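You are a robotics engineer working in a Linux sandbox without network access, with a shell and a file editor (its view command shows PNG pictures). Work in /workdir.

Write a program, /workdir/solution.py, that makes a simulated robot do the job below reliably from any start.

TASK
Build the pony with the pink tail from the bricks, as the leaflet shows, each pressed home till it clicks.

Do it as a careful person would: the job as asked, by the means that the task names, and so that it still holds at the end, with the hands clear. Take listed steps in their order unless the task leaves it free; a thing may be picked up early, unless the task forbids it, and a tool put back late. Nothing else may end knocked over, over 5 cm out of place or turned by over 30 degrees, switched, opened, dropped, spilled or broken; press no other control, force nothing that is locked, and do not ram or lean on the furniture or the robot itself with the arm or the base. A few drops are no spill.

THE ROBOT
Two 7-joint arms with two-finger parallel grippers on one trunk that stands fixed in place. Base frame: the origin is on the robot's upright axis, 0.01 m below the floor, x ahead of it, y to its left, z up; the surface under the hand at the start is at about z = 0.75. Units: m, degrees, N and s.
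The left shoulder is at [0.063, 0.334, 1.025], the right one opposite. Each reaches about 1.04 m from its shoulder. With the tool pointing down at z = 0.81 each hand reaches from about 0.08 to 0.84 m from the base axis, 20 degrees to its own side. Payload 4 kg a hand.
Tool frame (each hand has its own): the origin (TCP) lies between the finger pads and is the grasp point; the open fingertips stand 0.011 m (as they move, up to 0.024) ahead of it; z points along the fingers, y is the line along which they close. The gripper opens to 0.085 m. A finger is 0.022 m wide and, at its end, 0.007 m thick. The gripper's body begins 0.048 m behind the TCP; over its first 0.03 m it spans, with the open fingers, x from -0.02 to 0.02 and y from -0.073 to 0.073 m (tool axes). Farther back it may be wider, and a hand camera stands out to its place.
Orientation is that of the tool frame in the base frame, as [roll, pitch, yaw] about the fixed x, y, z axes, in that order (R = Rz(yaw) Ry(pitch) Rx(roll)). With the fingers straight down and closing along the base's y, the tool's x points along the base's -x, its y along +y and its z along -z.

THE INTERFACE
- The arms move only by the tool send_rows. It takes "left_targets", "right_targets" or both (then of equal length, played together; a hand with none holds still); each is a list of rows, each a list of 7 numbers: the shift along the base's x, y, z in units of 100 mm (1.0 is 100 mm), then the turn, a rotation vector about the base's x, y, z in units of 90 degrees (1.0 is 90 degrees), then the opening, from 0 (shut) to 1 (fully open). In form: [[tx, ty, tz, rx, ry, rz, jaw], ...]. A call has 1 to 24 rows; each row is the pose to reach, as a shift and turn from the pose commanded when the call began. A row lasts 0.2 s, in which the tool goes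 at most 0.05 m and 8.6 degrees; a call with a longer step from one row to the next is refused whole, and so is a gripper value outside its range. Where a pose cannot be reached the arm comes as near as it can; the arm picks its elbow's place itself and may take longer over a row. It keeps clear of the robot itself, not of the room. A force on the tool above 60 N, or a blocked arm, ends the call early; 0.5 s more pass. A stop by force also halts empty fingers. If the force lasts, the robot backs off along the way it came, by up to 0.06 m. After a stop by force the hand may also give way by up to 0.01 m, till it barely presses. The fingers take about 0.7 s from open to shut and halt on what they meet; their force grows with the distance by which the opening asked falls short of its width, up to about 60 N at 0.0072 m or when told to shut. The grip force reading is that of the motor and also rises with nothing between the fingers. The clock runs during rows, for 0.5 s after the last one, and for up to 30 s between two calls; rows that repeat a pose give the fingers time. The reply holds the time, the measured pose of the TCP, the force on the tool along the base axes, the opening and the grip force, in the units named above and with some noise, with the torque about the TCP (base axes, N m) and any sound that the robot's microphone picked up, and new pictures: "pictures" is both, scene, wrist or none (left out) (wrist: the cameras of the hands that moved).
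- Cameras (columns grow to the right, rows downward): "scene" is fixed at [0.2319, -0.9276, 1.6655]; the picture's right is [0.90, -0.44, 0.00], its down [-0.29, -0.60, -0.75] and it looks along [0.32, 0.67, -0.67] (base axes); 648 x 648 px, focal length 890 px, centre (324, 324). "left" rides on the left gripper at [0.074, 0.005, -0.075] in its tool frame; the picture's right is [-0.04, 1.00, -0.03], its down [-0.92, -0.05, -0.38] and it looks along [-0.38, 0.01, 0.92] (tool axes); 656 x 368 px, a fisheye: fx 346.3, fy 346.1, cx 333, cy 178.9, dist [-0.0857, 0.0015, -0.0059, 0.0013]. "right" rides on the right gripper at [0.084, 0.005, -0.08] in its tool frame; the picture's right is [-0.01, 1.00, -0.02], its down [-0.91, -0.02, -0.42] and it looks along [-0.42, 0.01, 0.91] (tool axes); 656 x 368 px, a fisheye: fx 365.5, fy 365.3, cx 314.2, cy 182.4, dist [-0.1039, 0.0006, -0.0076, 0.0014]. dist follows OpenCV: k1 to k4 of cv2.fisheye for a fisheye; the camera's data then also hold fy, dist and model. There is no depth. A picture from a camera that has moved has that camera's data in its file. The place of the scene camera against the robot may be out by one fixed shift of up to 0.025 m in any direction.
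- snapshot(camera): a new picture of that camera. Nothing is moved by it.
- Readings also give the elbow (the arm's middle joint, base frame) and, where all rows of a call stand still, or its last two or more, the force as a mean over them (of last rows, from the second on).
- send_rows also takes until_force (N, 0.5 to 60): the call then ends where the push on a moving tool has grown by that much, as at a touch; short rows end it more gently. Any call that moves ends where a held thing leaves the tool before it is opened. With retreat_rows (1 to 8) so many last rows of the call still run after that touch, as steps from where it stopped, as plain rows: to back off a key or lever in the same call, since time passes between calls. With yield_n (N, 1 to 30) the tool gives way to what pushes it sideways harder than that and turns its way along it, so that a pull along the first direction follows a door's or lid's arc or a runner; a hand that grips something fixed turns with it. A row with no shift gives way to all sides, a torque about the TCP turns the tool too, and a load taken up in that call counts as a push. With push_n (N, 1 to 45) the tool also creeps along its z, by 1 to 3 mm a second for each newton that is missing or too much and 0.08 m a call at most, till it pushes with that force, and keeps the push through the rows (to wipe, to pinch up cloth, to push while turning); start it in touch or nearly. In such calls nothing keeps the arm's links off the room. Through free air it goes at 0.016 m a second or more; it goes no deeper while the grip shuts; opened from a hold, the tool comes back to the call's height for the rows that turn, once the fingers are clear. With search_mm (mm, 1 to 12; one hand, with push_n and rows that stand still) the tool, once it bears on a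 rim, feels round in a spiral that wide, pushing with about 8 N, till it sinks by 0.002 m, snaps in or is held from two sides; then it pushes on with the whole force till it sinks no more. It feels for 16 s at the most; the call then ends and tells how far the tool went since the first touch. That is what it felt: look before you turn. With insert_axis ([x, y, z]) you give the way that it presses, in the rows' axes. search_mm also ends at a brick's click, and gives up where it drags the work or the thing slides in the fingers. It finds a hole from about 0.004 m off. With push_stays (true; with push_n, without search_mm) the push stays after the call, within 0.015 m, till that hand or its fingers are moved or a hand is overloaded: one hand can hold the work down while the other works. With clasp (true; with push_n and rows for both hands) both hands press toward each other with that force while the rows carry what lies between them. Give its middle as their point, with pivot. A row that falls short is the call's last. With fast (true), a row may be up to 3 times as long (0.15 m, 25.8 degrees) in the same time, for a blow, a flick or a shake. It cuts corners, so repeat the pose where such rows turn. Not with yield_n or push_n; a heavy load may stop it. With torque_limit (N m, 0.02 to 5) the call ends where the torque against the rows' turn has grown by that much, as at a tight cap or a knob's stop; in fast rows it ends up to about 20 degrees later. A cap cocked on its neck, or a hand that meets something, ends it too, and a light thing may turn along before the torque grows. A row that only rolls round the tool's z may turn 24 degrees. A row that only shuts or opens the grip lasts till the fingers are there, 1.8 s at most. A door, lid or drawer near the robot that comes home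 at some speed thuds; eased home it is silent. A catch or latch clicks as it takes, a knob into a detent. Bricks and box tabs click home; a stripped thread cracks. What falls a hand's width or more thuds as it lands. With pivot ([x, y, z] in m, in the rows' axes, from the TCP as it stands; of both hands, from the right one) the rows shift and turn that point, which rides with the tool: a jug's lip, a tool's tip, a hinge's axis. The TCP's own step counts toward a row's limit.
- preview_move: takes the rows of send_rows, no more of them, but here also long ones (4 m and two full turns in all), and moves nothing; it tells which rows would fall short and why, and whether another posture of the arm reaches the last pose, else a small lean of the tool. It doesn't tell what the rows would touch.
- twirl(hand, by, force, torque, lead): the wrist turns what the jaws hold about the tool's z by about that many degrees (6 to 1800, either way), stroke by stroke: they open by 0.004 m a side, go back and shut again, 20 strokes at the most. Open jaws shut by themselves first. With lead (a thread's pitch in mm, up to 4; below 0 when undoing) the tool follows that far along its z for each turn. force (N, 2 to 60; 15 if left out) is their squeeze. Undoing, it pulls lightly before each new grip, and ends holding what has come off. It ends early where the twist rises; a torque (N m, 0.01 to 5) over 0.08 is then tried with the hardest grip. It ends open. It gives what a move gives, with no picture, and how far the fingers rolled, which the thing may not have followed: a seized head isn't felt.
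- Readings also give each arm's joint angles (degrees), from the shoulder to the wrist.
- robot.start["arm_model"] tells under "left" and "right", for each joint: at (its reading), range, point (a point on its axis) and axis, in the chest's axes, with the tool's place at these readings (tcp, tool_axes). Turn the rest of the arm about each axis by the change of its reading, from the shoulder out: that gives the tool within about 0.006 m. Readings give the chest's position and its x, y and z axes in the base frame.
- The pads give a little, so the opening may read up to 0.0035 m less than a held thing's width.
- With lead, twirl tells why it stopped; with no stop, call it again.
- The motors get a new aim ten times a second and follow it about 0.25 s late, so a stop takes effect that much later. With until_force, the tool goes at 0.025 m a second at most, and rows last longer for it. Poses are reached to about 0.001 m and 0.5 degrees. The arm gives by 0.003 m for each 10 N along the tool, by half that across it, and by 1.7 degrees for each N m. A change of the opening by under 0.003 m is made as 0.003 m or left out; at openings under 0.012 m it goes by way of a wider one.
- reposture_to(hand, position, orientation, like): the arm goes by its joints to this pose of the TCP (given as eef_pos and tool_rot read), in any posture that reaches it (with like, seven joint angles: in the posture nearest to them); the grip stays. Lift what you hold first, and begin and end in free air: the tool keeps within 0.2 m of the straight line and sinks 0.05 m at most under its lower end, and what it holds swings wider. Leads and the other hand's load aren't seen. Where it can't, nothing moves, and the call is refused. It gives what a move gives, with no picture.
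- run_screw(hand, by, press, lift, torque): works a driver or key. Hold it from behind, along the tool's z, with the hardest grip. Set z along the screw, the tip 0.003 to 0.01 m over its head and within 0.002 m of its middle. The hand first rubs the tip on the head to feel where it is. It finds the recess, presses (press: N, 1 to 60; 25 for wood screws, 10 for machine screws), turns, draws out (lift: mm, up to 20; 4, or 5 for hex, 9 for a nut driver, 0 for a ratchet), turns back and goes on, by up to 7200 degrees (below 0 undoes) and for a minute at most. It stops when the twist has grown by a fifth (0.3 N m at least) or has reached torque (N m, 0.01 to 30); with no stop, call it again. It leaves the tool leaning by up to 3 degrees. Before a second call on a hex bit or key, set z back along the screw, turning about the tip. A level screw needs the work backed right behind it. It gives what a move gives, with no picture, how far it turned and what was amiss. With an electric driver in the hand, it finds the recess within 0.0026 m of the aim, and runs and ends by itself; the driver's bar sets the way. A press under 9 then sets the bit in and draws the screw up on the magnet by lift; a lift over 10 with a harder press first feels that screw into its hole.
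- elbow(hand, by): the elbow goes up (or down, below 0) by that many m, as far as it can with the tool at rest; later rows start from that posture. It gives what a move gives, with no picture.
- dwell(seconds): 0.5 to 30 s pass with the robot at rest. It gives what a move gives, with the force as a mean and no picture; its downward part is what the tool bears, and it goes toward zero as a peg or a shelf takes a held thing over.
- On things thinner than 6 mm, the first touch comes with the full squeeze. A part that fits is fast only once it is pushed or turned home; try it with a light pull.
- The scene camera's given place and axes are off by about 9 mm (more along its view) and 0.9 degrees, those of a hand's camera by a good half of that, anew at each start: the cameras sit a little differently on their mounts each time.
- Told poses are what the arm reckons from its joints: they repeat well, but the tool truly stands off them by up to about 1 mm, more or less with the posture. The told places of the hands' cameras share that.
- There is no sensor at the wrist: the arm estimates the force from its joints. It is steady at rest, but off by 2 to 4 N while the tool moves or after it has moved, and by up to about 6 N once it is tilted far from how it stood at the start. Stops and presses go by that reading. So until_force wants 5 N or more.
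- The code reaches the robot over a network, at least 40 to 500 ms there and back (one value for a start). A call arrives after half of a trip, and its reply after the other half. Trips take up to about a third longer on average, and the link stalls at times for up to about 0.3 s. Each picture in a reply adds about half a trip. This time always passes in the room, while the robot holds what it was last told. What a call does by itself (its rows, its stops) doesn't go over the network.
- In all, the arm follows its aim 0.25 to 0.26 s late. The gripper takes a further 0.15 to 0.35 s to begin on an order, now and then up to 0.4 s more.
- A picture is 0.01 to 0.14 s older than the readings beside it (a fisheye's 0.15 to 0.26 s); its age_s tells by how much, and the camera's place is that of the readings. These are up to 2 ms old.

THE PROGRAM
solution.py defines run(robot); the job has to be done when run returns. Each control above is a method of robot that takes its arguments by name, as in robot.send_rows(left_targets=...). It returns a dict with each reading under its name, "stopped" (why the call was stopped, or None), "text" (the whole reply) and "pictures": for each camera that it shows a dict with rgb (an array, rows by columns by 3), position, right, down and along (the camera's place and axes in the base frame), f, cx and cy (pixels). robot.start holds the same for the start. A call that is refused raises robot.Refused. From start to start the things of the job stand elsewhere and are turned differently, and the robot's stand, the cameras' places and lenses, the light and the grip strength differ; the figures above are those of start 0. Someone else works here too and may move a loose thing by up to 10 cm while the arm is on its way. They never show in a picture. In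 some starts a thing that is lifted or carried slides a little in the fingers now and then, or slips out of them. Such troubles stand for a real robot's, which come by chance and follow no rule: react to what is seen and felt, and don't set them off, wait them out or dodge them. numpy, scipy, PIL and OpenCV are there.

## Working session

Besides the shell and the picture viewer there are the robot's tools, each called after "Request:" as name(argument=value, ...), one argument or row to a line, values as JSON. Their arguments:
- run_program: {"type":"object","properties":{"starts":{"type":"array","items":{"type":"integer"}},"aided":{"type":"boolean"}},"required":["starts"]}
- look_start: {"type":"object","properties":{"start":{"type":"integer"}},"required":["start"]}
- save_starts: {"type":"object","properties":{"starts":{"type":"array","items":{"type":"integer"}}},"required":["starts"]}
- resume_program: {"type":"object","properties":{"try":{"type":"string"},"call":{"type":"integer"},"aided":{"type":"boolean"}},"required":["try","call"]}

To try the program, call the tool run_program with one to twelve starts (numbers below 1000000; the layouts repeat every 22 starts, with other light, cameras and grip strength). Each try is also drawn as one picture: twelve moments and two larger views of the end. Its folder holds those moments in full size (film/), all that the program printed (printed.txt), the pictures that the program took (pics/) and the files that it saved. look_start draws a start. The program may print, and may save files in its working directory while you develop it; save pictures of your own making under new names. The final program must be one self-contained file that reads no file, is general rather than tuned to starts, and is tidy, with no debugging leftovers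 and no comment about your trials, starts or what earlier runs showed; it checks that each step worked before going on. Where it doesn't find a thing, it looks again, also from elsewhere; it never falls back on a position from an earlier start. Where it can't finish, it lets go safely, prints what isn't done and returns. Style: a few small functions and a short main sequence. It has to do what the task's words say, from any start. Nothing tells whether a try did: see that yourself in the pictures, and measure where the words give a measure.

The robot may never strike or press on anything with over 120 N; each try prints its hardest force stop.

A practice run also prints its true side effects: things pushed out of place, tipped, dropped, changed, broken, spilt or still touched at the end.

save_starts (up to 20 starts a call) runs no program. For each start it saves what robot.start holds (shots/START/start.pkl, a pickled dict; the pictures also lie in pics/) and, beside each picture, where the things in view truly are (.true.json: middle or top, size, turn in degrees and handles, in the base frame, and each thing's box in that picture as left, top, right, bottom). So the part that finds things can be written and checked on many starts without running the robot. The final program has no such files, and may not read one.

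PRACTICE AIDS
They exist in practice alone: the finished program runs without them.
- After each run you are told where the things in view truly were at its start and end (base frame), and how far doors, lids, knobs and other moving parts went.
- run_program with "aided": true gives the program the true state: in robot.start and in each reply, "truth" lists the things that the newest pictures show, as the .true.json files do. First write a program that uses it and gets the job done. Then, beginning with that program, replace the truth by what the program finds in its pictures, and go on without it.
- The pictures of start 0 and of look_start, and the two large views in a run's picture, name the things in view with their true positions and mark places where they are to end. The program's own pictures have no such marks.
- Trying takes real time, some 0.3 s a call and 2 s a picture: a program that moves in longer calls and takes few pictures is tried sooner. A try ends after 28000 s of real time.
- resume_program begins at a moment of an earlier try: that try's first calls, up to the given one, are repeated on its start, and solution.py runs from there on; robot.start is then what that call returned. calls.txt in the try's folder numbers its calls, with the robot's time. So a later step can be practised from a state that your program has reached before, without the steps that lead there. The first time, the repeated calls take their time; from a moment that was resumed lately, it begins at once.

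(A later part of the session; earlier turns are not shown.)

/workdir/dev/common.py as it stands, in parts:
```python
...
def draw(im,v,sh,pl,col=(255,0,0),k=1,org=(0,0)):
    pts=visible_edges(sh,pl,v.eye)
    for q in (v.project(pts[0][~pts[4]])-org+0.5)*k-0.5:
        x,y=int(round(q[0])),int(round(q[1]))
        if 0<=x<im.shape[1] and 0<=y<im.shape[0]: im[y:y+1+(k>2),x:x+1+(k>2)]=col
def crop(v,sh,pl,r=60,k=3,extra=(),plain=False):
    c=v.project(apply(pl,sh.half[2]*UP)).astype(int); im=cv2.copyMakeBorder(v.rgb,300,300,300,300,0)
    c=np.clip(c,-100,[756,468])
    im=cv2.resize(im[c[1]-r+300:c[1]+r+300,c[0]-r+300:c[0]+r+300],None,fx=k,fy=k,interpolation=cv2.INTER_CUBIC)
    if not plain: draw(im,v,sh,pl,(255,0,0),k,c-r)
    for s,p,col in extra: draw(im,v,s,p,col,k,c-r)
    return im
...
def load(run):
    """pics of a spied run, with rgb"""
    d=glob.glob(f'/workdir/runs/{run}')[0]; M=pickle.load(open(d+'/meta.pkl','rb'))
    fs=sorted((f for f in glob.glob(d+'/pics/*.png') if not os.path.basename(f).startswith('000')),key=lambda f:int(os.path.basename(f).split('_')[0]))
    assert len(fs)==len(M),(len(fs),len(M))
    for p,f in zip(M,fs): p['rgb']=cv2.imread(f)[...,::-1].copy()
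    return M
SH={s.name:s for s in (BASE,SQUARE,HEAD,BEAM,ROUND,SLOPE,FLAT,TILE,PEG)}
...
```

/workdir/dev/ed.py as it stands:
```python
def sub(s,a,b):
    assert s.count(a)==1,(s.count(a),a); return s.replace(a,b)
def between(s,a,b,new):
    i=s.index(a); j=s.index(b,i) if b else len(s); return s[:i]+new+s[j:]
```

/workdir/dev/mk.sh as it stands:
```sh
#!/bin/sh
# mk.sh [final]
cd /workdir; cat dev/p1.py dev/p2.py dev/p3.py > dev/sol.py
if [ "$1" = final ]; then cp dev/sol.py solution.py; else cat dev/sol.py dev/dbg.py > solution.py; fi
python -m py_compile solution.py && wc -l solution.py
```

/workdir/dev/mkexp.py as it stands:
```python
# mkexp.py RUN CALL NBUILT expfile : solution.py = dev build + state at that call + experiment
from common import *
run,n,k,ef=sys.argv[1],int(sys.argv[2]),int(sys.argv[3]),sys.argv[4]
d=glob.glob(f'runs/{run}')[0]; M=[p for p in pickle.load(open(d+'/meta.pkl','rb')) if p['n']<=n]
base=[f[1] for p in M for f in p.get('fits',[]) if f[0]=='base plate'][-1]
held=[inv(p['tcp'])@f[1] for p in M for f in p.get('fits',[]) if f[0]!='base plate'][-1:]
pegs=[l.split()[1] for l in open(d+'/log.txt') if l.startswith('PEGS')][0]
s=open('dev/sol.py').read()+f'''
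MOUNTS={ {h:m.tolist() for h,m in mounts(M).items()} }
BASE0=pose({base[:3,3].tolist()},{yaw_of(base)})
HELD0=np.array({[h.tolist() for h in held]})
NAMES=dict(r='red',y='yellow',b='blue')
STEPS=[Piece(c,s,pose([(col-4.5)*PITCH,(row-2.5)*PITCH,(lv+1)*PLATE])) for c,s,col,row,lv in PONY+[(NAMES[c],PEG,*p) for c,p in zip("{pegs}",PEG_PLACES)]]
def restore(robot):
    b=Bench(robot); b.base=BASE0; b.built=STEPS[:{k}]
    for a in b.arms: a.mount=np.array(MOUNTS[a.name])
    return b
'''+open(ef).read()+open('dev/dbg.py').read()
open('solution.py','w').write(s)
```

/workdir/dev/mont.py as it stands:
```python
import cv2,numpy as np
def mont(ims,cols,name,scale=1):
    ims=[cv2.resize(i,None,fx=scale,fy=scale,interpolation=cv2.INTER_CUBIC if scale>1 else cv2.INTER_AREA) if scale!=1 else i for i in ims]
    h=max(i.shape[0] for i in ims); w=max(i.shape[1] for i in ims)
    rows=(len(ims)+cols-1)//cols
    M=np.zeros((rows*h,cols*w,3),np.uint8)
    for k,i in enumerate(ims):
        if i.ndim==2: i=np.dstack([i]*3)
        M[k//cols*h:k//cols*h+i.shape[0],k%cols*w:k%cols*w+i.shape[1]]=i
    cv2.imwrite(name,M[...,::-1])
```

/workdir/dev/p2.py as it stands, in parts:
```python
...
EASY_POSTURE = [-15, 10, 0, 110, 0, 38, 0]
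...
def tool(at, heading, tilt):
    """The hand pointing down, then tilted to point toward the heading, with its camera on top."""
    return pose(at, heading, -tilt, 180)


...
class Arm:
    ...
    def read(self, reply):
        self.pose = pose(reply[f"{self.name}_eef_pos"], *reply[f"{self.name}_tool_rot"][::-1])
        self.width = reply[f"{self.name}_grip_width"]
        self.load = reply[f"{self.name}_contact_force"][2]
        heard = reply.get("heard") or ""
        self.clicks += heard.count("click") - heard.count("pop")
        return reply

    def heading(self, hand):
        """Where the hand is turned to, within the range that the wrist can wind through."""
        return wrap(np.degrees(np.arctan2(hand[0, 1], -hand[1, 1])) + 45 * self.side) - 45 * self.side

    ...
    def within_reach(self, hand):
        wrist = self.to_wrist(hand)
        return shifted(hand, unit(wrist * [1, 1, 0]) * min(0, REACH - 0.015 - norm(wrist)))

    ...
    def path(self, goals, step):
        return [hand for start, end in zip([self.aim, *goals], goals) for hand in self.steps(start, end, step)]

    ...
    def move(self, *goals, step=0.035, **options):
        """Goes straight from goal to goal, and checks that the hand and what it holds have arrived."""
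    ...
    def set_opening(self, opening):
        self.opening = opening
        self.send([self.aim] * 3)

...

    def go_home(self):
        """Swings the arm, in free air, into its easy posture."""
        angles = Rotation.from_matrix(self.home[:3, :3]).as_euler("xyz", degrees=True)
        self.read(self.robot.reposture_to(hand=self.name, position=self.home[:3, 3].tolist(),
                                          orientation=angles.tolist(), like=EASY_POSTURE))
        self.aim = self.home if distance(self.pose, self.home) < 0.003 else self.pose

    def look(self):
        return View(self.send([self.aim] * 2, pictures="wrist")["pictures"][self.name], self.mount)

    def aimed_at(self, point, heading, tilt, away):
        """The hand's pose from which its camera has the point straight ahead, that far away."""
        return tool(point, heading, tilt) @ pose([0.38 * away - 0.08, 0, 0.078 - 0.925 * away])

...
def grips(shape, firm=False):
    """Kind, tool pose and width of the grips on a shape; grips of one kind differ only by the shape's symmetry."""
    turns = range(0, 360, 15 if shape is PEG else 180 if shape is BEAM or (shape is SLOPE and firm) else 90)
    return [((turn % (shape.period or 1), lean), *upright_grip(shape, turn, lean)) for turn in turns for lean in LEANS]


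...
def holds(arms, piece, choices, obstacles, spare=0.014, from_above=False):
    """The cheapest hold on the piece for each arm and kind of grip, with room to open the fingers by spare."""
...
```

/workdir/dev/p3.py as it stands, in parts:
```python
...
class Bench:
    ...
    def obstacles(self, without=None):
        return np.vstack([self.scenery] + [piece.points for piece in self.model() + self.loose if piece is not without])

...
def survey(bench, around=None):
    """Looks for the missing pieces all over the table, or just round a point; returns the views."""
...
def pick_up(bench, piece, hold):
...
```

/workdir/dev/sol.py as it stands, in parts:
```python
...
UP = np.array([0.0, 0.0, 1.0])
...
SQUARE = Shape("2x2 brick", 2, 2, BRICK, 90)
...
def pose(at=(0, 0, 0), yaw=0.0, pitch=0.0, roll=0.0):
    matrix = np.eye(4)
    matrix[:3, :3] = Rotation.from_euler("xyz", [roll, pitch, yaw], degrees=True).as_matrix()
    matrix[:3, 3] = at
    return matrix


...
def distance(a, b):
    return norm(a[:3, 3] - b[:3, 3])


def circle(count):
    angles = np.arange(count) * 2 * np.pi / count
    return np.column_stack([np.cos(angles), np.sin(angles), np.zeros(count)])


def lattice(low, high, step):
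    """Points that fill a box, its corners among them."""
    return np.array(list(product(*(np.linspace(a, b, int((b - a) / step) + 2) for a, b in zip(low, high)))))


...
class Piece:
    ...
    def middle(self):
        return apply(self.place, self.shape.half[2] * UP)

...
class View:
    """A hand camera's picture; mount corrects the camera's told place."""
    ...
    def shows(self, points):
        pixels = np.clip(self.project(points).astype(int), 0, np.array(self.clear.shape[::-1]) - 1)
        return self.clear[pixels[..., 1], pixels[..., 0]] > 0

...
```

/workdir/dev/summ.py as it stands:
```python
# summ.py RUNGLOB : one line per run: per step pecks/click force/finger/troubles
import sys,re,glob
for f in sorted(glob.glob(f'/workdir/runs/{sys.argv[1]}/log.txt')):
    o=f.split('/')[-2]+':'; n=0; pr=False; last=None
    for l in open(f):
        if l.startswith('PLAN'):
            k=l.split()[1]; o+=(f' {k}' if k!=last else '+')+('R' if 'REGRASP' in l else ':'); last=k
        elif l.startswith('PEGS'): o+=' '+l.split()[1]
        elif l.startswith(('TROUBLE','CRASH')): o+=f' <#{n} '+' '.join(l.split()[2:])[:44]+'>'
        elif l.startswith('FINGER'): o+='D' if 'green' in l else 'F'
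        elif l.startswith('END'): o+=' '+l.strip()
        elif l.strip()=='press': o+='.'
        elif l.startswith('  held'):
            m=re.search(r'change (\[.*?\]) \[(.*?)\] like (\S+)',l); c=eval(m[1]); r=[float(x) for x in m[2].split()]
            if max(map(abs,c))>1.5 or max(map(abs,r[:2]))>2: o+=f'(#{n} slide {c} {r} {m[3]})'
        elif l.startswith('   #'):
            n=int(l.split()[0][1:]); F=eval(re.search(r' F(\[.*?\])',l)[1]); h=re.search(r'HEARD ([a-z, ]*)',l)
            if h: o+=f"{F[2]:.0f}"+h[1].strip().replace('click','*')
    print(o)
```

```bash
cd /workdir && grep -h NONE runs/016*/log.txt; awk '/#401 /,/#414 /' runs/016_start8/log.txt | cut -c1-260; python - <<'E'
import sys; sys.path.insert(0,'dev')
from common import *
ims=[]
for run,ns in (('016_start12',[386]),('016_start5',[387,591]),('016_start6',[471]),('016_start9',[309]),('016_start8',[403,412,414,416])):
    for p in load(run):
        if p['n'] in ns:
            im=p['rgb'].copy(); cv2.putText(im,f"{run} #{p['n']}",(5,20),0,0.6,(255,0,0),2); ims.append(im)
            v=View(p,p['mount'])
            for name,pl,vp in p.get('fits',[]): draw(im,v,SH[name],pl,(255,0,255))
            if run.endswith('8'): print(p['n'],[t for t in p['truth'] if 'blue' in t['name']])
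mont(ims,3,'m.png')
E
```

```text
  base NONE sup 0.44 seen 1.00
  base NONE sup 0.48 seen 0.47
  base NONE sup 0.20 seen 0.44
  base NONE sup 0.45 seen 0.47
  base NONE sup 0.22 seen 0.44
  base NONE sup 0.49 seen 0.43
  base NONE sup 0.47 seen 0.47
  base NONE sup 0.19 seen 0.45
  base NONE sup 0.48 seen 0.47
  base NONE sup 0.19 seen 0.44
  base NONE sup 0.48 seen 0.43
  base NONE sup 0.48 seen 0.47
  base NONE sup 0.21 seen 0.45
  base NONE sup 0.48 seen 0.43
  base NONE sup 0.43 seen 1.00
  base NONE sup 0.49 seen 0.29
  base NONE sup 0.49 seen 1.00
  base NONE sup 0.41 seen 0.99
  base NONE sup 0.47 seen 0.18
   #401 t770.0 send r {} p[642.6, -80.8, 895.7] F[-0.1, -1.2, -1.2] w0.041 j[-2, 54, -38, 62, 14, 65, 66] ez1.28  
   #402 t772.4 send r {} p[643.6, -101.1, 968.6] F[0.2, -0.1, -1.7] w0.041 j[-3, 50, -39, 56, 12, 75, 67] ez1.30  
PLAN 15 blue 1x1 round brick | right az74 tilt18 reach0.635 cost0.3 at[606.0, 131.0, 743.0] -> right az18 tilt18 reach0.571 cost1.0 at[651.0, -84.0, 884.0] final
   #403 t775.6 send r {} p[598.8, 107.2, 846.9] F[-0.7, -0.7, -0.5] w0.0299 j[22, 56, -27, 62, 14, 51, 32] ez1.26  
   #404 t776.6 send r {'pictures': 'wrist'} p[599.0, 107.1, 847.4] F[-0.7, -0.6, -0.7] w0.0299 j[22, 56, -27, 62, 14, 51, 32] ez1.26  
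   #405 t777.6 send r {} p[602.2, 114.0, 818.3] F[0.0, -0.9, -1.3] w0.0299 j[21, 60, -29, 59, 15, 52, 40] ez1.24  
   #406 t780.0 send r {'until_force': 12} p[605.7, 125.3, 775.3] F[-0.1, -1.0, 0.1] w0.0299 j[23, 65, -28, 58, 16, 49, 40] ez1.21  
   #407 t781.7 send r {} p[605.8, 125.2, 775.3] F[-0.2, -1.1, 0.0] w0.0155 j[23, 65, -28, 58, 16, 49, 40] ez1.21  
   #408 t784.1 send r {} p[599.9, 106.2, 846.8] F[-0.1, -0.3, -1.2] w0.0155 j[20, 58, -31, 59, 16, 55, 39] ez1.25  
   #409 t785.7 send r {} p[610.5, 33.5, 901.8] F[-1.1, -0.9, -0.3] w0.0 j[17, 46, -24, 71, 12, 49, 20] ez1.32 HEARD thud STOP stopped in row 5 (right hand): the held thing left the tool; the commanded pose is now the measured one
TROUBLE the blue 1x1 round brick slipped out of the fingers
   #410 t787.3 send r {} p[607.3, 28.3, 950.8] F[-1.7, -0.4, -0.9] w0.0 j[16, 43, -25, 68, 11, 56, 21] ez1.34  
   #411 t789.9 send r {} p[580.7, -28.1, 983.2] F[-0.5, -1.3, 0.8] w0.0 j[40, 30, 4, 84, 17, 48, -46] ez1.39  
   #412 t790.9 send r {'pictures': 'wrist'} p[580.9, -28.1, 983.2] F[-0.6, -1.4, 0.7] w0.0 j[40, 30, 4, 84, 17, 48, -46] ez1.39  
  base [641.5, -28.2, 743.0] -87.20 change [0.4, -0.3, 0.1] sup 0.52 seen 0.55
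   #413 t794.6 send r {} p[499.9, -449.5, 1000.2] F[0.2, -0.2, 0.1] w0.0 j[-17, 10, 5, 110, -13, 41, 30] ez1.44  
   #414 t796.5 repo r {} p[499.4, -450.5, 1000.0] F[-0.4, -0.4, -0.5] w0.0 j[-36, 11, -18, 109, -6, 40, 23] ez1.44  
412 []
416 []
```

View /workdir/m.png

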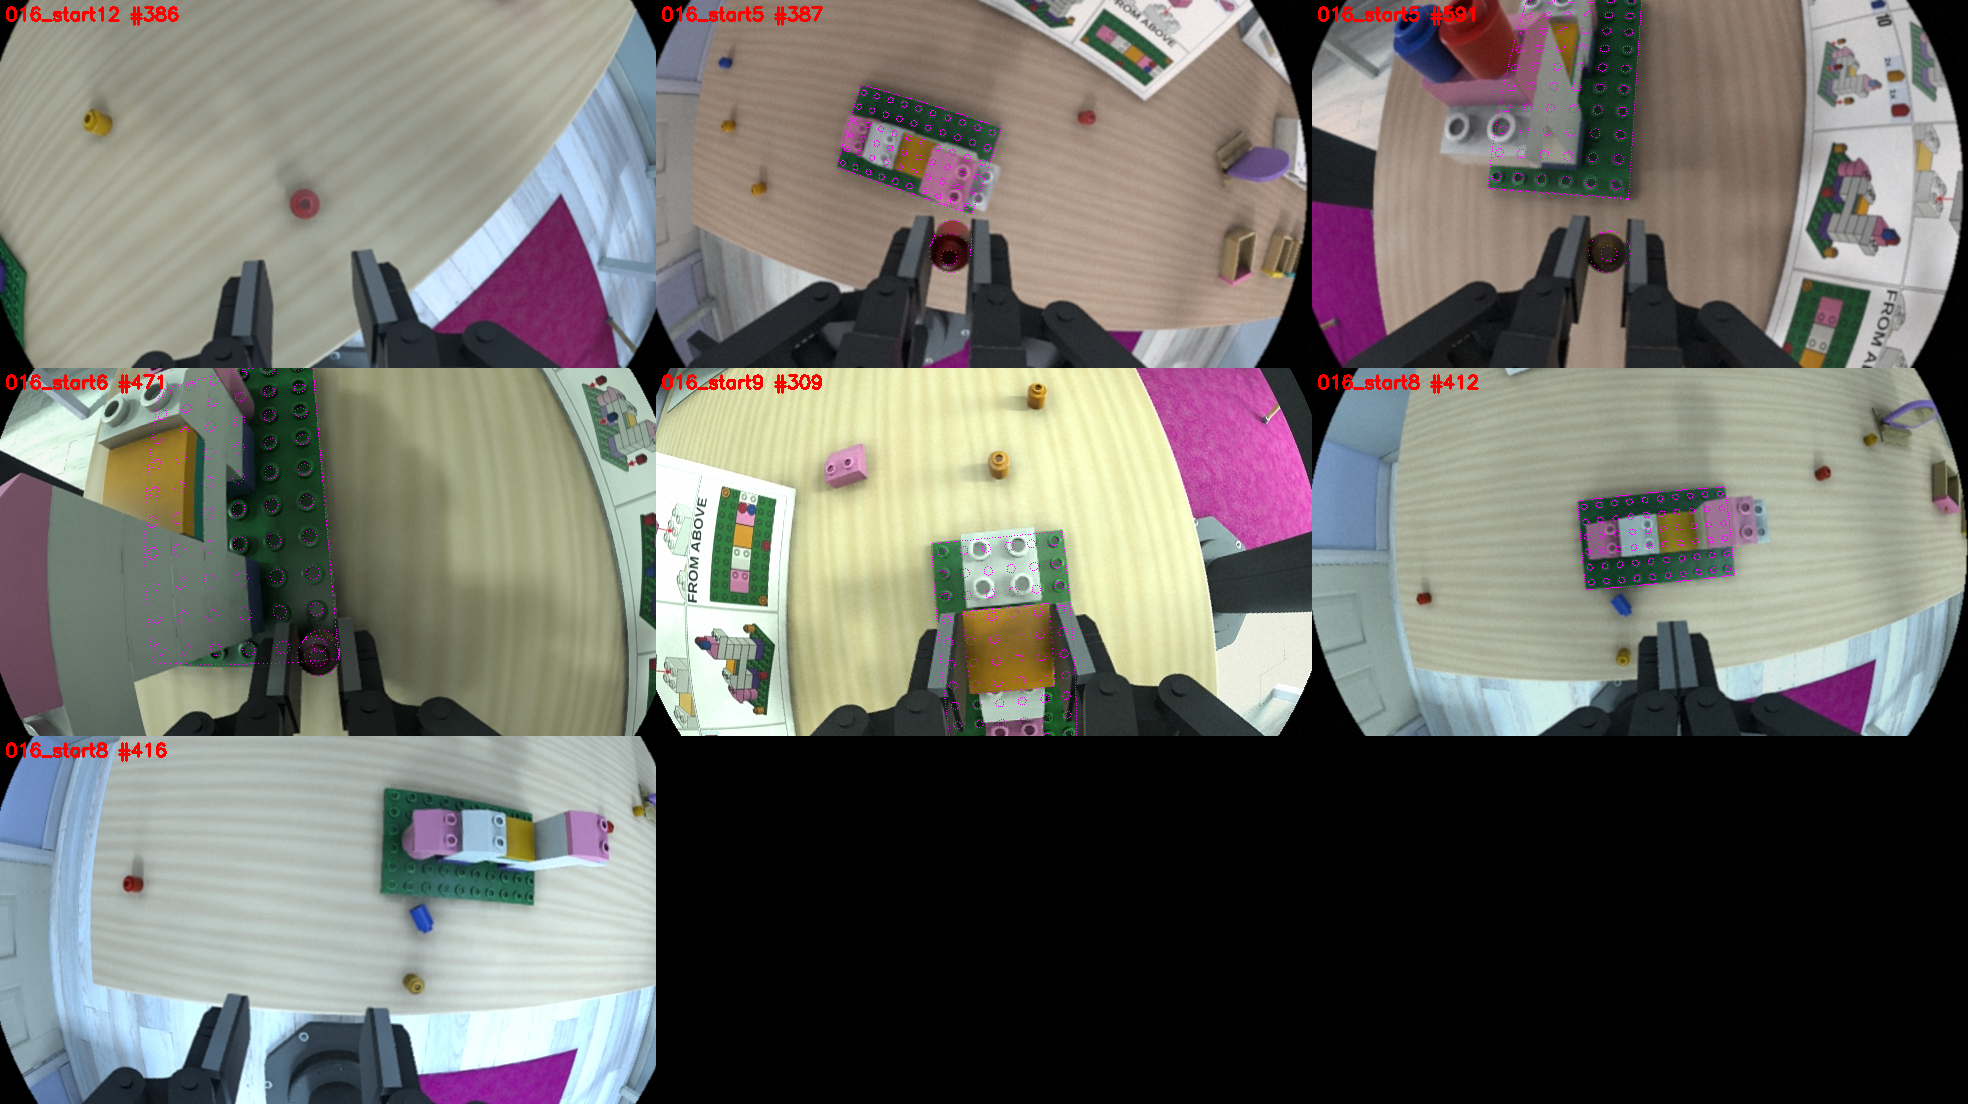

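```bash
cd /workdir
grep -B1 -m1 SURVEY runs/016_start3/log.txt | cut -c1-60; grep -B1 -m1 SURVEY runs/016_start13/log.txt | cut -c1-60
cat > dev/e2.py <<'E'
def run(robot):
    b=restore(robot); survey(b); rng=np.random.default_rng(int(b.base[0,3]*1e5))
    todo=sorted(b.loose,key=lambda p:p.middle[1])
    for p in todo:
        H=holds(b.arms,p,grips(p.shape,True),b.obstacles(p))
        if not H or p.middle[0]>0.82: continue
        h=min(H.values(),key=lambda h:h.cost); arm=h.arm
        try:
            pick_up(b,p,h)
            at=p.middle+[0.04*(p.middle[0]<0.56),0,rng.uniform(0.09,0.14)]
            arm.move(arm.within_reach(tool(at,arm.heading(arm.aim),np.degrees(np.arccos(-arm.aim[2,2]))+rng.uniform(20,40))@pose(roll=rng.uniform(-20,20))))
            arm.held=None; arm.set_opening(0.06)
        except Trouble as t: print(t); arm.held=None
    b.scenery=lattice([0.4,-0.5,b.table],[0.9,0.5,b.table+0.03],0.03)
    survey(b)
    for y in (0.25,0.1,-0.1,-0.25): survey(b,np.array([0.68,y,b.table]))
E
python dev/mkexp.py 016_start3 62 0 dev/e2.py
```

```text
   #64 t147.5 send r {'pictures': 'wrist'} p[520.0, -300.0, 
SURVEY () {} 116 s missing []
   #62 t146.1 send r {'pictures': 'wrist'} p[519.9, -300.0, 
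SURVEY () {} 126 s missing []
```

```bash
cd /workdir && python dev/mkexp.py 016_start3 64 0 dev/e2.py
```

```text
(no output)
```

Request:
resume_program(
  try="016_start3",
  call=64,
  aided=true,
)

```text
start 3: the program ran to its end; ended at 301 s after 63 calls; force stops 0; side effects: none; picture: runs/017_start3/film.png
truly, at the start (base frame, m): green base plate middle [0.686, -0.086, 0.736], turned -86.0 degrees; purple two-by-two brick middle [0.529, -0.095, 0.743], turned 71.0 degrees; purple two-by-two brick middle [0.755, 0.229, 0.743], turned 88.0 degrees; pink round brick middle [0.54, -0.014, 0.743], turned 89.0 degrees; white two-by-two brick middle [0.522, -0.4, 0.743], turned -43.0 degrees; white two-by-two brick middle [0.681, -0.231, 0.743], turned -98.0 degrees; pink round brick middle [0.737, -0.291, 0.743], turned 123.0 degrees; white two-by-six brick middle [0.672, 0.092, 0.743], turned 71.0 degrees; pink two-by-two sloped brick middle [0.535, -0.268, 0.743], turned -40.0 degrees; white two-by-two sloped brick middle [0.8, -0.032, 0.743], turned -91.0 degrees; teal two-by-two building plate middle [0.763, 0.148, 0.736], turned 133.0 degrees; white two-by-two brick middle [0.84, 0.147, 0.743], turned 101.0 degrees; yellow two-by-two building tile middle [0.709, 0.183, 0.734], turned -129.0 degrees; white two-by-two brick middle [0.583, -0.171, 0.743], turned 75.0 degrees; white two-by-three brick middle [0.755, -0.205, 0.743], turned -175.0 degrees; pink two-by-two sloped brick middle [0.771, -0.38, 0.743], turned -123.0 degrees
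truly, at the end (base frame, m): green base plate middle [0.686, -0.086, 0.736], turned -86.0 degrees; purple two-by-two brick middle [0.529, -0.095, 0.743], turned 71.0 degrees; purple two-by-two brick middle [0.755, 0.229, 0.743], turned 88.0 degrees; pink round brick middle [0.54, -0.014, 0.743], turned 89.0 degrees; white two-by-two brick middle [0.681, -0.483, 0.743], turned 52.0 degrees; white two-by-two brick middle [0.681, -0.231, 0.743], turned -98.0 degrees; pink round brick middle [0.737, -0.291, 0.743], turned 123.0 degrees; white two-by-six brick middle [0.672, 0.092, 0.743], turned 71.0 degrees; pink two-by-two sloped brick middle [0.535, -0.268, 0.743], turned -40.0 degrees; white two-by-two sloped brick middle [0.8, -0.032, 0.743], turned -91.0 degrees; teal two-by-two building plate middle [0.763, 0.148, 0.736], turned 133.0 degrees; white two-by-two brick middle [0.84, 0.147, 0.743], turned 101.0 degrees; yellow two-by-two building tile middle [0.709, 0.183, 0.734], turned -129.0 degrees; white two-by-two brick middle [0.583, -0.171, 0.743], turned 75.0 degrees; white two-by-three brick middle [0.755, -0.205, 0.743], turned -175.0 degrees; pink two-by-two sloped brick middle [0.551, -0.311, 0.747], turned -43.0 degrees
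the right hand didn't get to its goal
the right hand didn't get to its goal
the right hand didn't get to its goal
the right hand didn't get to its goal
the right hand didn't get to its goal
the right hand didn't get to its goal
the right hand didn't get to its goal
the right hand didn't get to its goal
the right hand didn't get to its goal
the right hand didn't get to its goal
the right hand didn't get to its goal
the right hand didn't get to its goal
the right hand didn't get to its goal
the right hand didn't get to its goal
the right hand didn't get to its goal
the right hand didn't get to its goal
the right hand didn't get to its goal
```

```bash
cd /workdir && python dev/mkexp.py 016_start13 62 0 dev/e2.py
```

```text
(no output)
```

Request:
resume_program(
  try="016_start13",
  call=62,
  aided=true,
)

```text
start 13: the program ran to its end; ended at 580 s after 190 calls; force stops 0; side effects: pony on the floor; pony was dropped, not set down; picture: runs/018_start13/film.png
truly, at the start (base frame, m): green base plate middle [0.718, 0.051, 0.741], turned -107.0 degrees; purple two-by-two brick middle [0.738, -0.242, 0.748], turned 68.0 degrees; purple two-by-two brick middle [0.54, -0.082, 0.748], turned 140.0 degrees; pink round brick middle [0.548, -0.219, 0.748], turned 101.0 degrees; white two-by-two brick middle [0.572, 0.21, 0.748], turned -91.0 degrees; white two-by-two brick middle [0.523, 0.244, 0.748], turned -81.0 degrees; pink round brick middle [0.65, -0.188, 0.748], turned 90.0 degrees; white two-by-six brick middle [0.641, 0.192, 0.748], turned 106.0 degrees; pink two-by-two sloped brick middle [0.77, 0.21, 0.748], turned -63.0 degrees; white two-by-two sloped brick middle [0.798, 0.343, 0.748], turned -105.0 degrees;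 teal two-by-two building plate middle [0.705, 0.221, 0.741], turned 96.0 degrees; white two-by-two brick middle [0.617, -0.041, 0.748], turned 123.0 degrees; yellow two-by-two building tile middle [0.596, 0.336, 0.739], turned -86.0 degrees; white two-by-two brick middle [0.72, 0.329, 0.748], turned 96.0 degrees; white two-by-three brick middle [0.601, 0.094, 0.748], turned -66.0 degrees; pink two-by-two sloped brick middle [0.638, -0.278, 0.748], turned -45.0 degrees
truly, at the end (base frame, m): green base plate middle [0.718, 0.05, 0.741], turned -107.0 degrees; purple two-by-two brick middle [0.748, -0.285, 0.748], turned 70.0 degrees; purple two-by-two brick middle [0.56, -0.013, 0.748], turned 92.0 degrees; pink round brick middle [0.585, -0.176, 0.748], turned 100.0 degrees; white two-by-two brick middle [0.572, 0.206, 0.748], turned -91.0 degrees; white two-by-two brick middle [0.556, 0.325, 0.752], turned -167.0 degrees; pink round brick middle [0.728, -0.117, 0.748], turned -63.0 degrees; white two-by-six brick middle [0.59, 0.129, 0.752], turned 102.0 degrees; pink two-by-two sloped brick middle [0.7, 0.165, 0.743], turned -129.0 degrees; teal two-by-two building plate middle [0.72, 0.227, 0.741], turned 170.0 degrees; white two-by-two brick middle [0.694, -0.081, 0.748], turned 97.0 degrees; yellow two-by-two building tile middle [0.631, 0.33, 0.739], turned -98.0 degrees; white two-by-two brick middle [0.778, 0.295, 0.752], turned -56.0 degrees; white two-by-three brick middle [0.649, 0.082, 0.748], turned -62.0 degrees; pink two-by-two sloped brick middle [0.637, -0.309, 0.752], turned 157.0 degrees; red round brick middle [0.715, -0.34, 0.744], turned -95.0 degrees
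the fingers missed the pink round brick
the left hand didn't get to its goal
```

```bash
cd /workdir && grep -B9 -A7 -m1 TROUBLE runs/017_start3/log.txt | cut -c1-250; grep -B2 "left hand didn" runs/018_start13/log.txt | cut -c1-250; grep SURVEY runs/018_start13/log.txt | tail -1; python - <<'E'
import sys; sys.path.insert(0,'dev')
from common import *
M=load('018_start13')[-28:]; T={}
for p in M:
    for t in p['truth']: T[t['name'],tuple(np.round(t['centre'][:2],2))]=t
ims=[]; V=[View(p,p['mount']) for p in M]
for t in T.values():
    if 'base' in t['name']: continue
    c=np.array(t['centre']); v=min((v for v in V if v.shows(c+circle(8)*0.03).all()),key=lambda v:norm(v.eye-c),default=None)
    if v is None: continue
    im=crop(v,SQUARE,pose(c-0.01*UP),45,3,plain=True); cv2.putText(im,t['name'][:28],(2,14),0,0.5,(255,0,0),1); ims.append(im)
print(t)
mont(ims,6,'m.png')
E
```

```text
   #35 t233.4 send r {} p[562.3, -399.8, 868.7] F[-0.1, 0.6, 2.0] w0.0317 j[56, 51, 68, 129, 47, -15, -105] ez1.28  
   #36 t235.9 send r {} p[562.4, -399.7, 868.8] F[-0.3, 0.8, 1.5] w0.0605 j[56, 51, 68, 129, 47, -15, -105] ez1.28 HEARD thud 
   #37 t240.5 send r {} p[752.4, -409.7, 831.9] F[-1.3, 1.0, 1.7] w0.0451 j[2, 67, 54, 56, 104, -82, -76] ez1.19  
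   #38 t241.6 send r {'pictures': 'wrist'} p[752.4, -409.5, 832.1] F[-1.5, 0.8, 1.6] w0.0451 j[2, 67, 54, 56, 104, -82, -76] ez1.19  
   #39 t242.9 send r {} p[758.0, -399.7, 804.5] F[-1.0, -0.2, 0.7] w0.0451 j[3, 69, 55, 56, 102, -80, -76] ez1.17  
   #40 t245.4 send r {'until_force': 12} p[767.7, -385.3, 763.4] F[-1.7, -0.9, 1.8] w0.0451 j[4, 73, 53, 55, 100, -77, -76] ez1.14  
   #41 t247.4 send r {} p[767.7, -385.0, 763.6] F[-1.4, -0.7, 1.8] w0.0317 j[4, 73, 53, 55, 100, -77, -76] ez1.14  
   #42 t249.9 send r {} p[751.9, -409.7, 831.6] F[0.0, 1.0, 0.2] w0.0317 j[2, 67, 55, 56, 104, -82, -76] ez1.18  
   #43 t251.9 send r {} p[752.3, -370.1, 838.9] F[-2.2, 1.0, 8.5] w0.0317 j[-19, 83, 34, 29, 88, -103, -72] ez1.07  
TROUBLE the right hand didn't get to its goal
   #44 t255.9 send r {} p[578.1, -336.0, 836.4] F[-0.7, 0.4, 2.3] w0.0317 j[42, 52, 72, 111, 104, -54, -116] ez1.28  
   #45 t257.1 send r {'pictures': 'wrist'} p[578.2, -335.9, 836.4] F[-0.9, 0.3, 2.2] w0.0317 j[42, 52, 72, 111, 104, -54, -116] ez1.28  
   #46 t258.2 send r {} p[587.8, -336.1, 807.1] F[-1.3, -1.0, 0.7] w0.0317 j[42, 57, 70, 110, 101, -52, -123] ez1.25  
   #47 t260.3 send r {'until_force': 12} p[596.1, -336.0, 789.1] F[-0.7, 0.1, 0.8] w0.0317 j[40, 58, 67, 109, 98, -50, -121] ez1.24  STOP stopped in row 7 (right hand): the force on the tool changed by as much as was asked; the commanded pose now l
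TROUBLE the right hand didn't get to its goal
   #48 t262.6 send r {} p[670.5, -297.9, 841.2] F[-1.1, 0.9, 0.6] w0.0456 j[47, 79, 97, 86, 99, -80, -176] ez1.10  
TROUBLE the right hand didn't get to its goal
   #119 t427.1 send l {} p[554.2, 209.6, 808.7] F[0.2, 1.8, -0.1] w0.0461 j[32, 37, 22, 112, -28, 17, 10] ez1.36  
   #120 t429.7 send l {'until_force': 12} p[565.2, 208.9, 782.7] F[1.1, 2.6, -1.5] w0.0461 j[28, 40, 17, 111, -30, 13, 12] ez1.35  STOP stopped in row 9 (left hand): the force on the tool changed by as much as was asked; the commanded pose now li
TROUBLE the left hand didn't get to its goal
SURVEY () {} 48 s missing []Traceback (most recent call last):
  File "<stdin>", line 3, in <module>
  File "/workdir/dev/common.py", line 28, in load
    assert len(fs)==len(M),(len(fs),len(M))
           ^^^^^^^^^^^^^^^
AssertionError: (38, 37)
```

View /workdir/m.png

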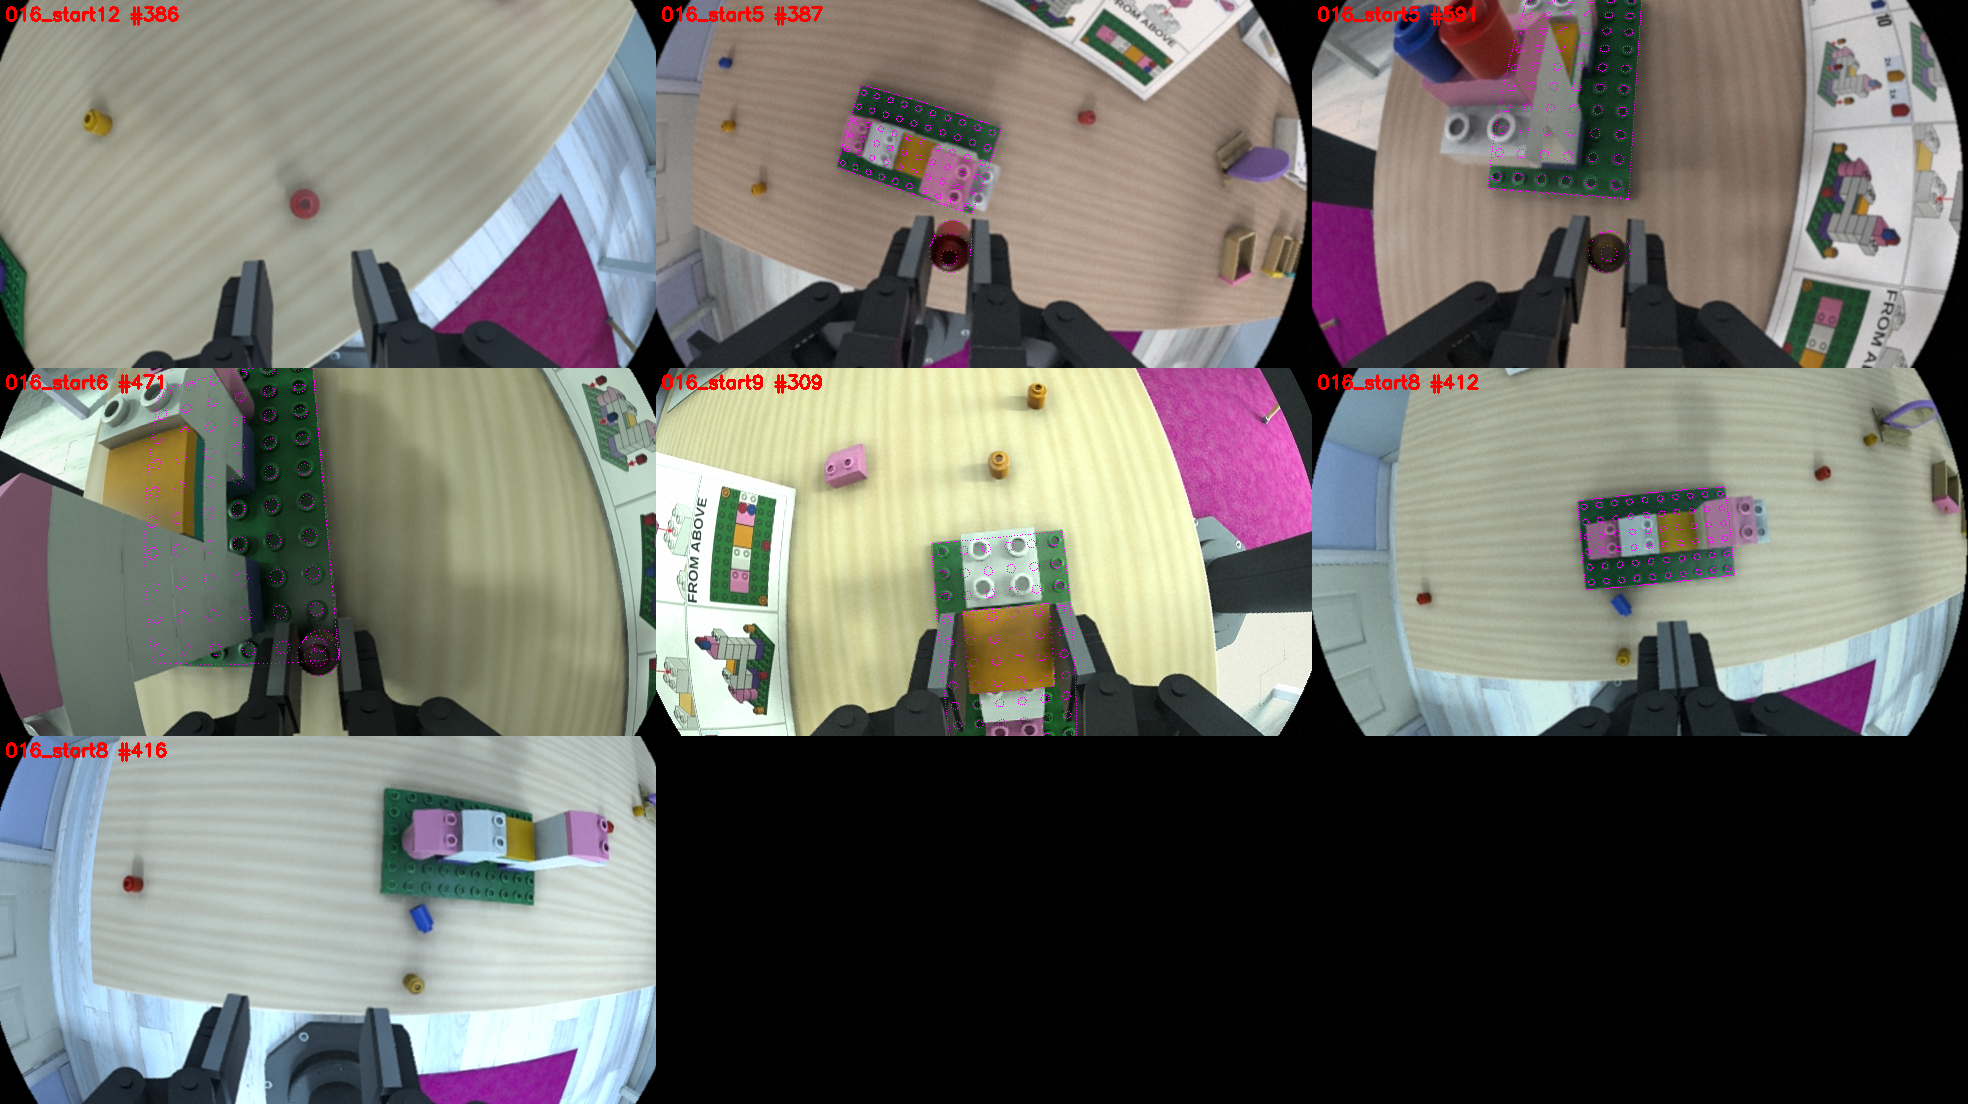

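```bash
cd /workdir && grep -A40 CRASH runs/018_start13/log.txt | grep -v '\^' | tail -9 | cut -c1-300; ls runs/018_start13/pics | head -4
```

```text
  File "solution.py", line 1240, in call
    r = getattr(s.r, name)(**kw); s.n += 1; LAST['n'] = s.n
Refused: it found no way there; nothing moved

END 278 s 37 pics
083_right.json
083_right.png
088_left.json
088_left.png
```

```bash
cd /workdir && grep -B7 CRASH runs/018_start13/log.txt | cut -c1-150; grep -h -B1 ' repo ' runs/016_start1/log.txt | grep -o ' \(send\|repo\) . \|j\[.*ez....' | paste - - - - | head -24
```

```text
   #183 t568.4 send l {} p[760.0, 99.6, 944.0] F[-1.1, 0.1, -0.5] w0.06 j[1, 54, -51, 67, -111, -58, 120] ez1.28  
   #184 t569.6 send l {'pictures': 'wrist'} p[760.0, 99.6, 944.3] F[-1.2, 0.0, -0.5] w0.06 j[1, 54, -51, 67, -111, -58, 120] ez1.28  
   #185 t571.6 send l {} p[640.2, 99.6, 943.9] F[2.2, 1.4, -1.6] w0.06 j[-3, 45, -56, 84, -118, -60, 113] ez1.32  
   #186 t572.9 send l {'pictures': 'wrist'} p[640.2, 99.4, 943.7] F[2.2, 1.3, -1.5] w0.06 j[-3, 46, -56, 83, -118, -60, 113] ez1.32  
   #187 t575.1 send l {} p[520.1, 99.8, 944.1] F[1.3, 1.6, -1.5] w0.06 j[-4, 34, -58, 104, -119, -54, 98] ez1.38  
   #188 t576.3 send l {'pictures': 'wrist'} p[520.4, 99.8, 944.0] F[1.2, 1.6, -1.5] w0.06 j[-4, 34, -58, 104, -119, -55, 98] ez1.38  
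   #189 t579.9 send l {} p[500.2, 450.2, 999.3] F[0.2, 2.0, 0.3] w0.06 j[-76, 35, -86, 108, -134, -53, 154] ez1.37  
CRASH Traceback (most recent call last):
 repo l 	j[-36, 10, -19, 109, -5, 40, 22] ez1.44	 repo r 	j[-35, 10, -17, 109, -5, 40, 22] ez1.44
 send l 	j[-8, 9, 14, 110, -16, 41, 32] ez1.44	 repo l 	j[-36, 11, -18, 109, -6, 41, 22] ez1.44
 send r 	j[-55, 13, -41, 109, 4, 40, 14] ez1.44	 repo r 	j[-38, 11, -21, 108, -4, 41, 21] ez1.44
 send l 	j[-22, 10, -2, 110, -12, 41, 28] ez1.44	 repo l 	j[-37, 11, -19, 108, -5, 41, 22] ez1.44
 send r 	j[-52, 13, -38, 108, 3, 40, 14] ez1.44	 repo r 	j[-38, 11, -20, 109, -4, 40, 21] ez1.44
 send l 	j[-11, 10, 11, 110, -15, 42, 31] ez1.44	 repo l 	j[-36, 11, -19, 109, -5, 41, 22] ez1.44
 send r 	j[-42, 11, -25, 109, -3, 40, 20] ez1.44	 repo r 	j[-38, 11, -20, 109, -5, 40, 22] ez1.44
 send l 	j[-28, 10, -8, 109, -9, 41, 26] ez1.44	 repo l 	j[-36, 11, -18, 109, -6, 40, 23] ez1.44
 send r 	j[-60, 15, -48, 108, 9, 40, 9] ez1.43	 repo r 	j[-38, 11, -21, 109, -5, 40, 22] ez1.44
 send l 	j[-56, 14, -44, 108, 6, 40, 12] ez1.43	 repo l 	j[-38, 11, -20, 109, -5, 40, 22] ez1.44
 send r 	j[-40, 11, -23, 109, -4, 40, 21] ez1.44	 repo r 	j[-40, 11, -23, 109, -4, 40, 21] ez1.44
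 send l 	j[-2, 10, 22, 110, -18, 42, 34] ez1.44	 repo l 	j[-36, 11, -19, 109, -6, 41, 22] ez1.44
 send r 	j[-61, 16, -50, 108, 10, 40, 8] ez1.43	 repo r 	j[-38, 11, -20, 109, -5, 40, 22] ez1.44
 send l 	j[-40, 11, -23, 109, -4, 40, 20] ez1.44	 repo l 	j[-37, 11, -20, 109, -5, 40, 22] ez1.44
 send r 	j[-4, 10, 19, 110, -17, 42, 33] ez1.44	 repo r 	j[-37, 11, -20, 109, -5, 40, 22] ez1.44
 send l 	j[-72, 22, -68, 108, 25, 43, -5] ez1.42	 repo l 	j[-38, 11, -21, 109, -4, 40, 21] ez1.44
 send r 	j[-23, 10, -3, 109, -11, 41, 28] ez1.44	 repo r 	j[-36, 11, -18, 109, -6, 40, 23] ez1.44
 send l 	j[-17, 10, 4, 110, -13, 41, 29] ez1.44	 repo l 	j[-37, 11, -19, 109, -5, 40, 22] ez1.44
 send r 	j[-48, 12, -32, 109, 0, 40, 18] ez1.44	 repo r 	j[-38, 11, -20, 109, -5, 40, 22] ez1.44
```

View /workdir/runs/018_start13/film.png

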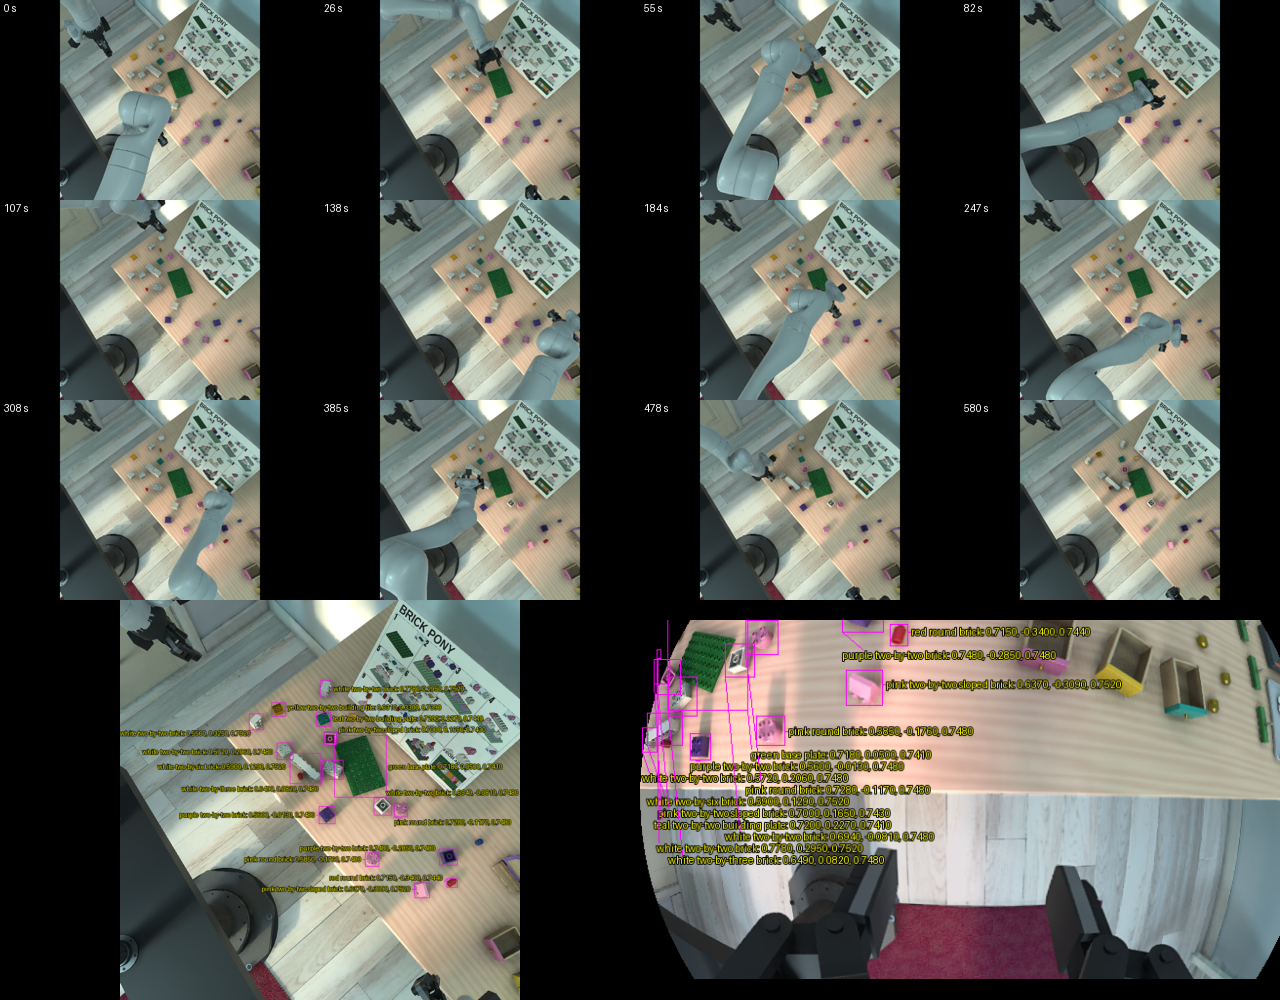

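```bash
cd /workdir && python - <<'E'
import sys; sys.path.insert(0,'dev')
from ed import *
s=open('dev/p2.py').read()
s=between(s,'    def go_home','    def look','''    def go_home(self):
        """Swings the arm, in free air, into its easy posture, if need be by way of a straight wrist."""
        angles = Rotation.from_matrix(self.home[:3, :3]).as_euler("xyz", degrees=True)
        for tilt in (45, 65, 22):
            try:
                self.read(self.robot.reposture_to(hand=self.name, position=self.home[:3, 3].tolist(),
                                                  orientation=angles.tolist(), like=EASY_POSTURE))
                self.aim = self.home if distance(self.pose, self.home) < 0.003 else self.pose
                return
            except self.robot.Refused:
                self.move(tool(self.home[:3, 3] + [0.05, 0, 0.1], 0, tilt))

''')
open('dev/p2.py','w').write(s)
s=open('dev/common.py').read()
s=sub(s,"    assert len(fs)==len(M),(len(fs),len(M))\n","    fs=fs[len(fs)-len(M):]\n")
open('dev/common.py','w').write(s)
E
cat > dev/e3.py <<'E'
def find_pieces(*a): return []
def run(robot):
    b=restore(robot); b.arms[0].go_home()
    b.scenery=lattice([0.4,-0.5,b.table],[0.9,0.5,b.table+0.03],0.03)
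    survey(b)
    for y in (-0.3,-0.12,0.12,0.28): survey(b,np.array([0.68,y,b.table]))
E
dev/mk.sh; python dev/mkexp.py 016_start13 62 0 dev/e3.py; tail -3 runs/018_start13/calls.txt
```

```text
1270 solution.py
249 575.1 s send_rows
250 576.3 s send_rows
251 579.9 s send_rows
```

Request:
resume_program(
  try="018_start13",
  call=251,
  aided=true,
)

```text
start 13: the program ran to its end; ended at 704 s after 61 calls; force stops 0; side effects: pony on the floor; pony on the floor; pony was dropped, not set down; picture: runs/019_start13/film.png
truly, at the start (base frame, m): green base plate middle [0.718, 0.051, 0.741], turned -107.0 degrees; purple two-by-two brick middle [0.738, -0.242, 0.748], turned 68.0 degrees; purple two-by-two brick middle [0.54, -0.082, 0.748], turned 140.0 degrees; pink round brick middle [0.548, -0.219, 0.748], turned 101.0 degrees; white two-by-two brick middle [0.572, 0.21, 0.748], turned -91.0 degrees; white two-by-two brick middle [0.523, 0.244, 0.748], turned -81.0 degrees; pink round brick middle [0.65, -0.188, 0.748], turned 90.0 degrees; white two-by-six brick middle [0.641, 0.192, 0.748], turned 106.0 degrees; pink two-by-two sloped brick middle [0.77, 0.21, 0.748], turned -63.0 degrees; white two-by-two sloped brick middle [0.798, 0.343, 0.748], turned -105.0 degrees; teal two-by-two building plate middle [0.705, 0.221, 0.741], turned 96.0 degrees; white two-by-two brick middle [0.617, -0.041, 0.748], turned 123.0 degrees; yellow two-by-two building tile middle [0.596, 0.336, 0.739], turned -86.0 degrees; white two-by-two brick middle [0.72, 0.329, 0.748], turned 96.0 degrees; white two-by-three brick middle [0.601, 0.094, 0.748], turned -66.0 degrees; pink two-by-two sloped brick middle [0.638, -0.278, 0.748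], turned -45.0 degrees
truly, at the end (base frame, m):
```

```bash
cd /workdir && head -4 runs/019_start13/log.txt | cut -c1-150; tail -1 runs/019_start13/log.txt; python - <<'E'
import sys; sys.path.insert(0,'dev')
from common import *
M=load('019_start13'); T={}
for p in M:
    for t in p['truth']: T[t['name'],tuple(np.round(t['centre'][:2],2))]=t
ims=[]; V=[View(p,p['mount']) for p in M]
for t in T.values():
    if 'base' in t['name']: continue
    c=np.array(t['centre']); v=min((v for v in V if v.shows(c+circle(8)*0.03).all()),key=lambda v:norm(v.eye-c),default=None)
    if v is None: continue
    im=crop(v,SQUARE,pose(c-0.01*UP),40,4,plain=True); cv2.putText(im,t['name'][:28],(2,14),0,0.5,(255,0,0),1); ims.append(im)
print(t)
mont(ims,6,'m.png')
E
```

```text
   #1 t590.4 repo l {} p[500.6, 449.3, 999.8] F[1.2, 1.4, 0.7] w0.06 j[-36, 11, -18, 109, -5, 40, 22] ez1.44  
   #2 t593.4 send l {} p[520.2, 299.4, 944.1] F[0.5, 0.9, -0.4] w0.0852 j[-6, 14, -14, 117, 14, 26, -18] ez1.43  
   #3 t594.6 send l {'pictures': 'wrist'} p[520.2, 299.5, 944.1] F[0.5, 0.9, -0.4] w0.0852 j[-6, 14, -14, 117, 14, 26, -18] ez1.43  
   #4 t597.0 send l {} p[640.5, 299.6, 943.8] F[0.8, 3.0, -0.2] w0.0852 j[-6, 28, -14, 96, 16, 34, -17] ez1.40  
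END 76 s 28 picsTraceback (most recent call last):
  File "<stdin>", line 12, in <module>
NameError: name 't' is not defined. Did you mean: 'T'?
```

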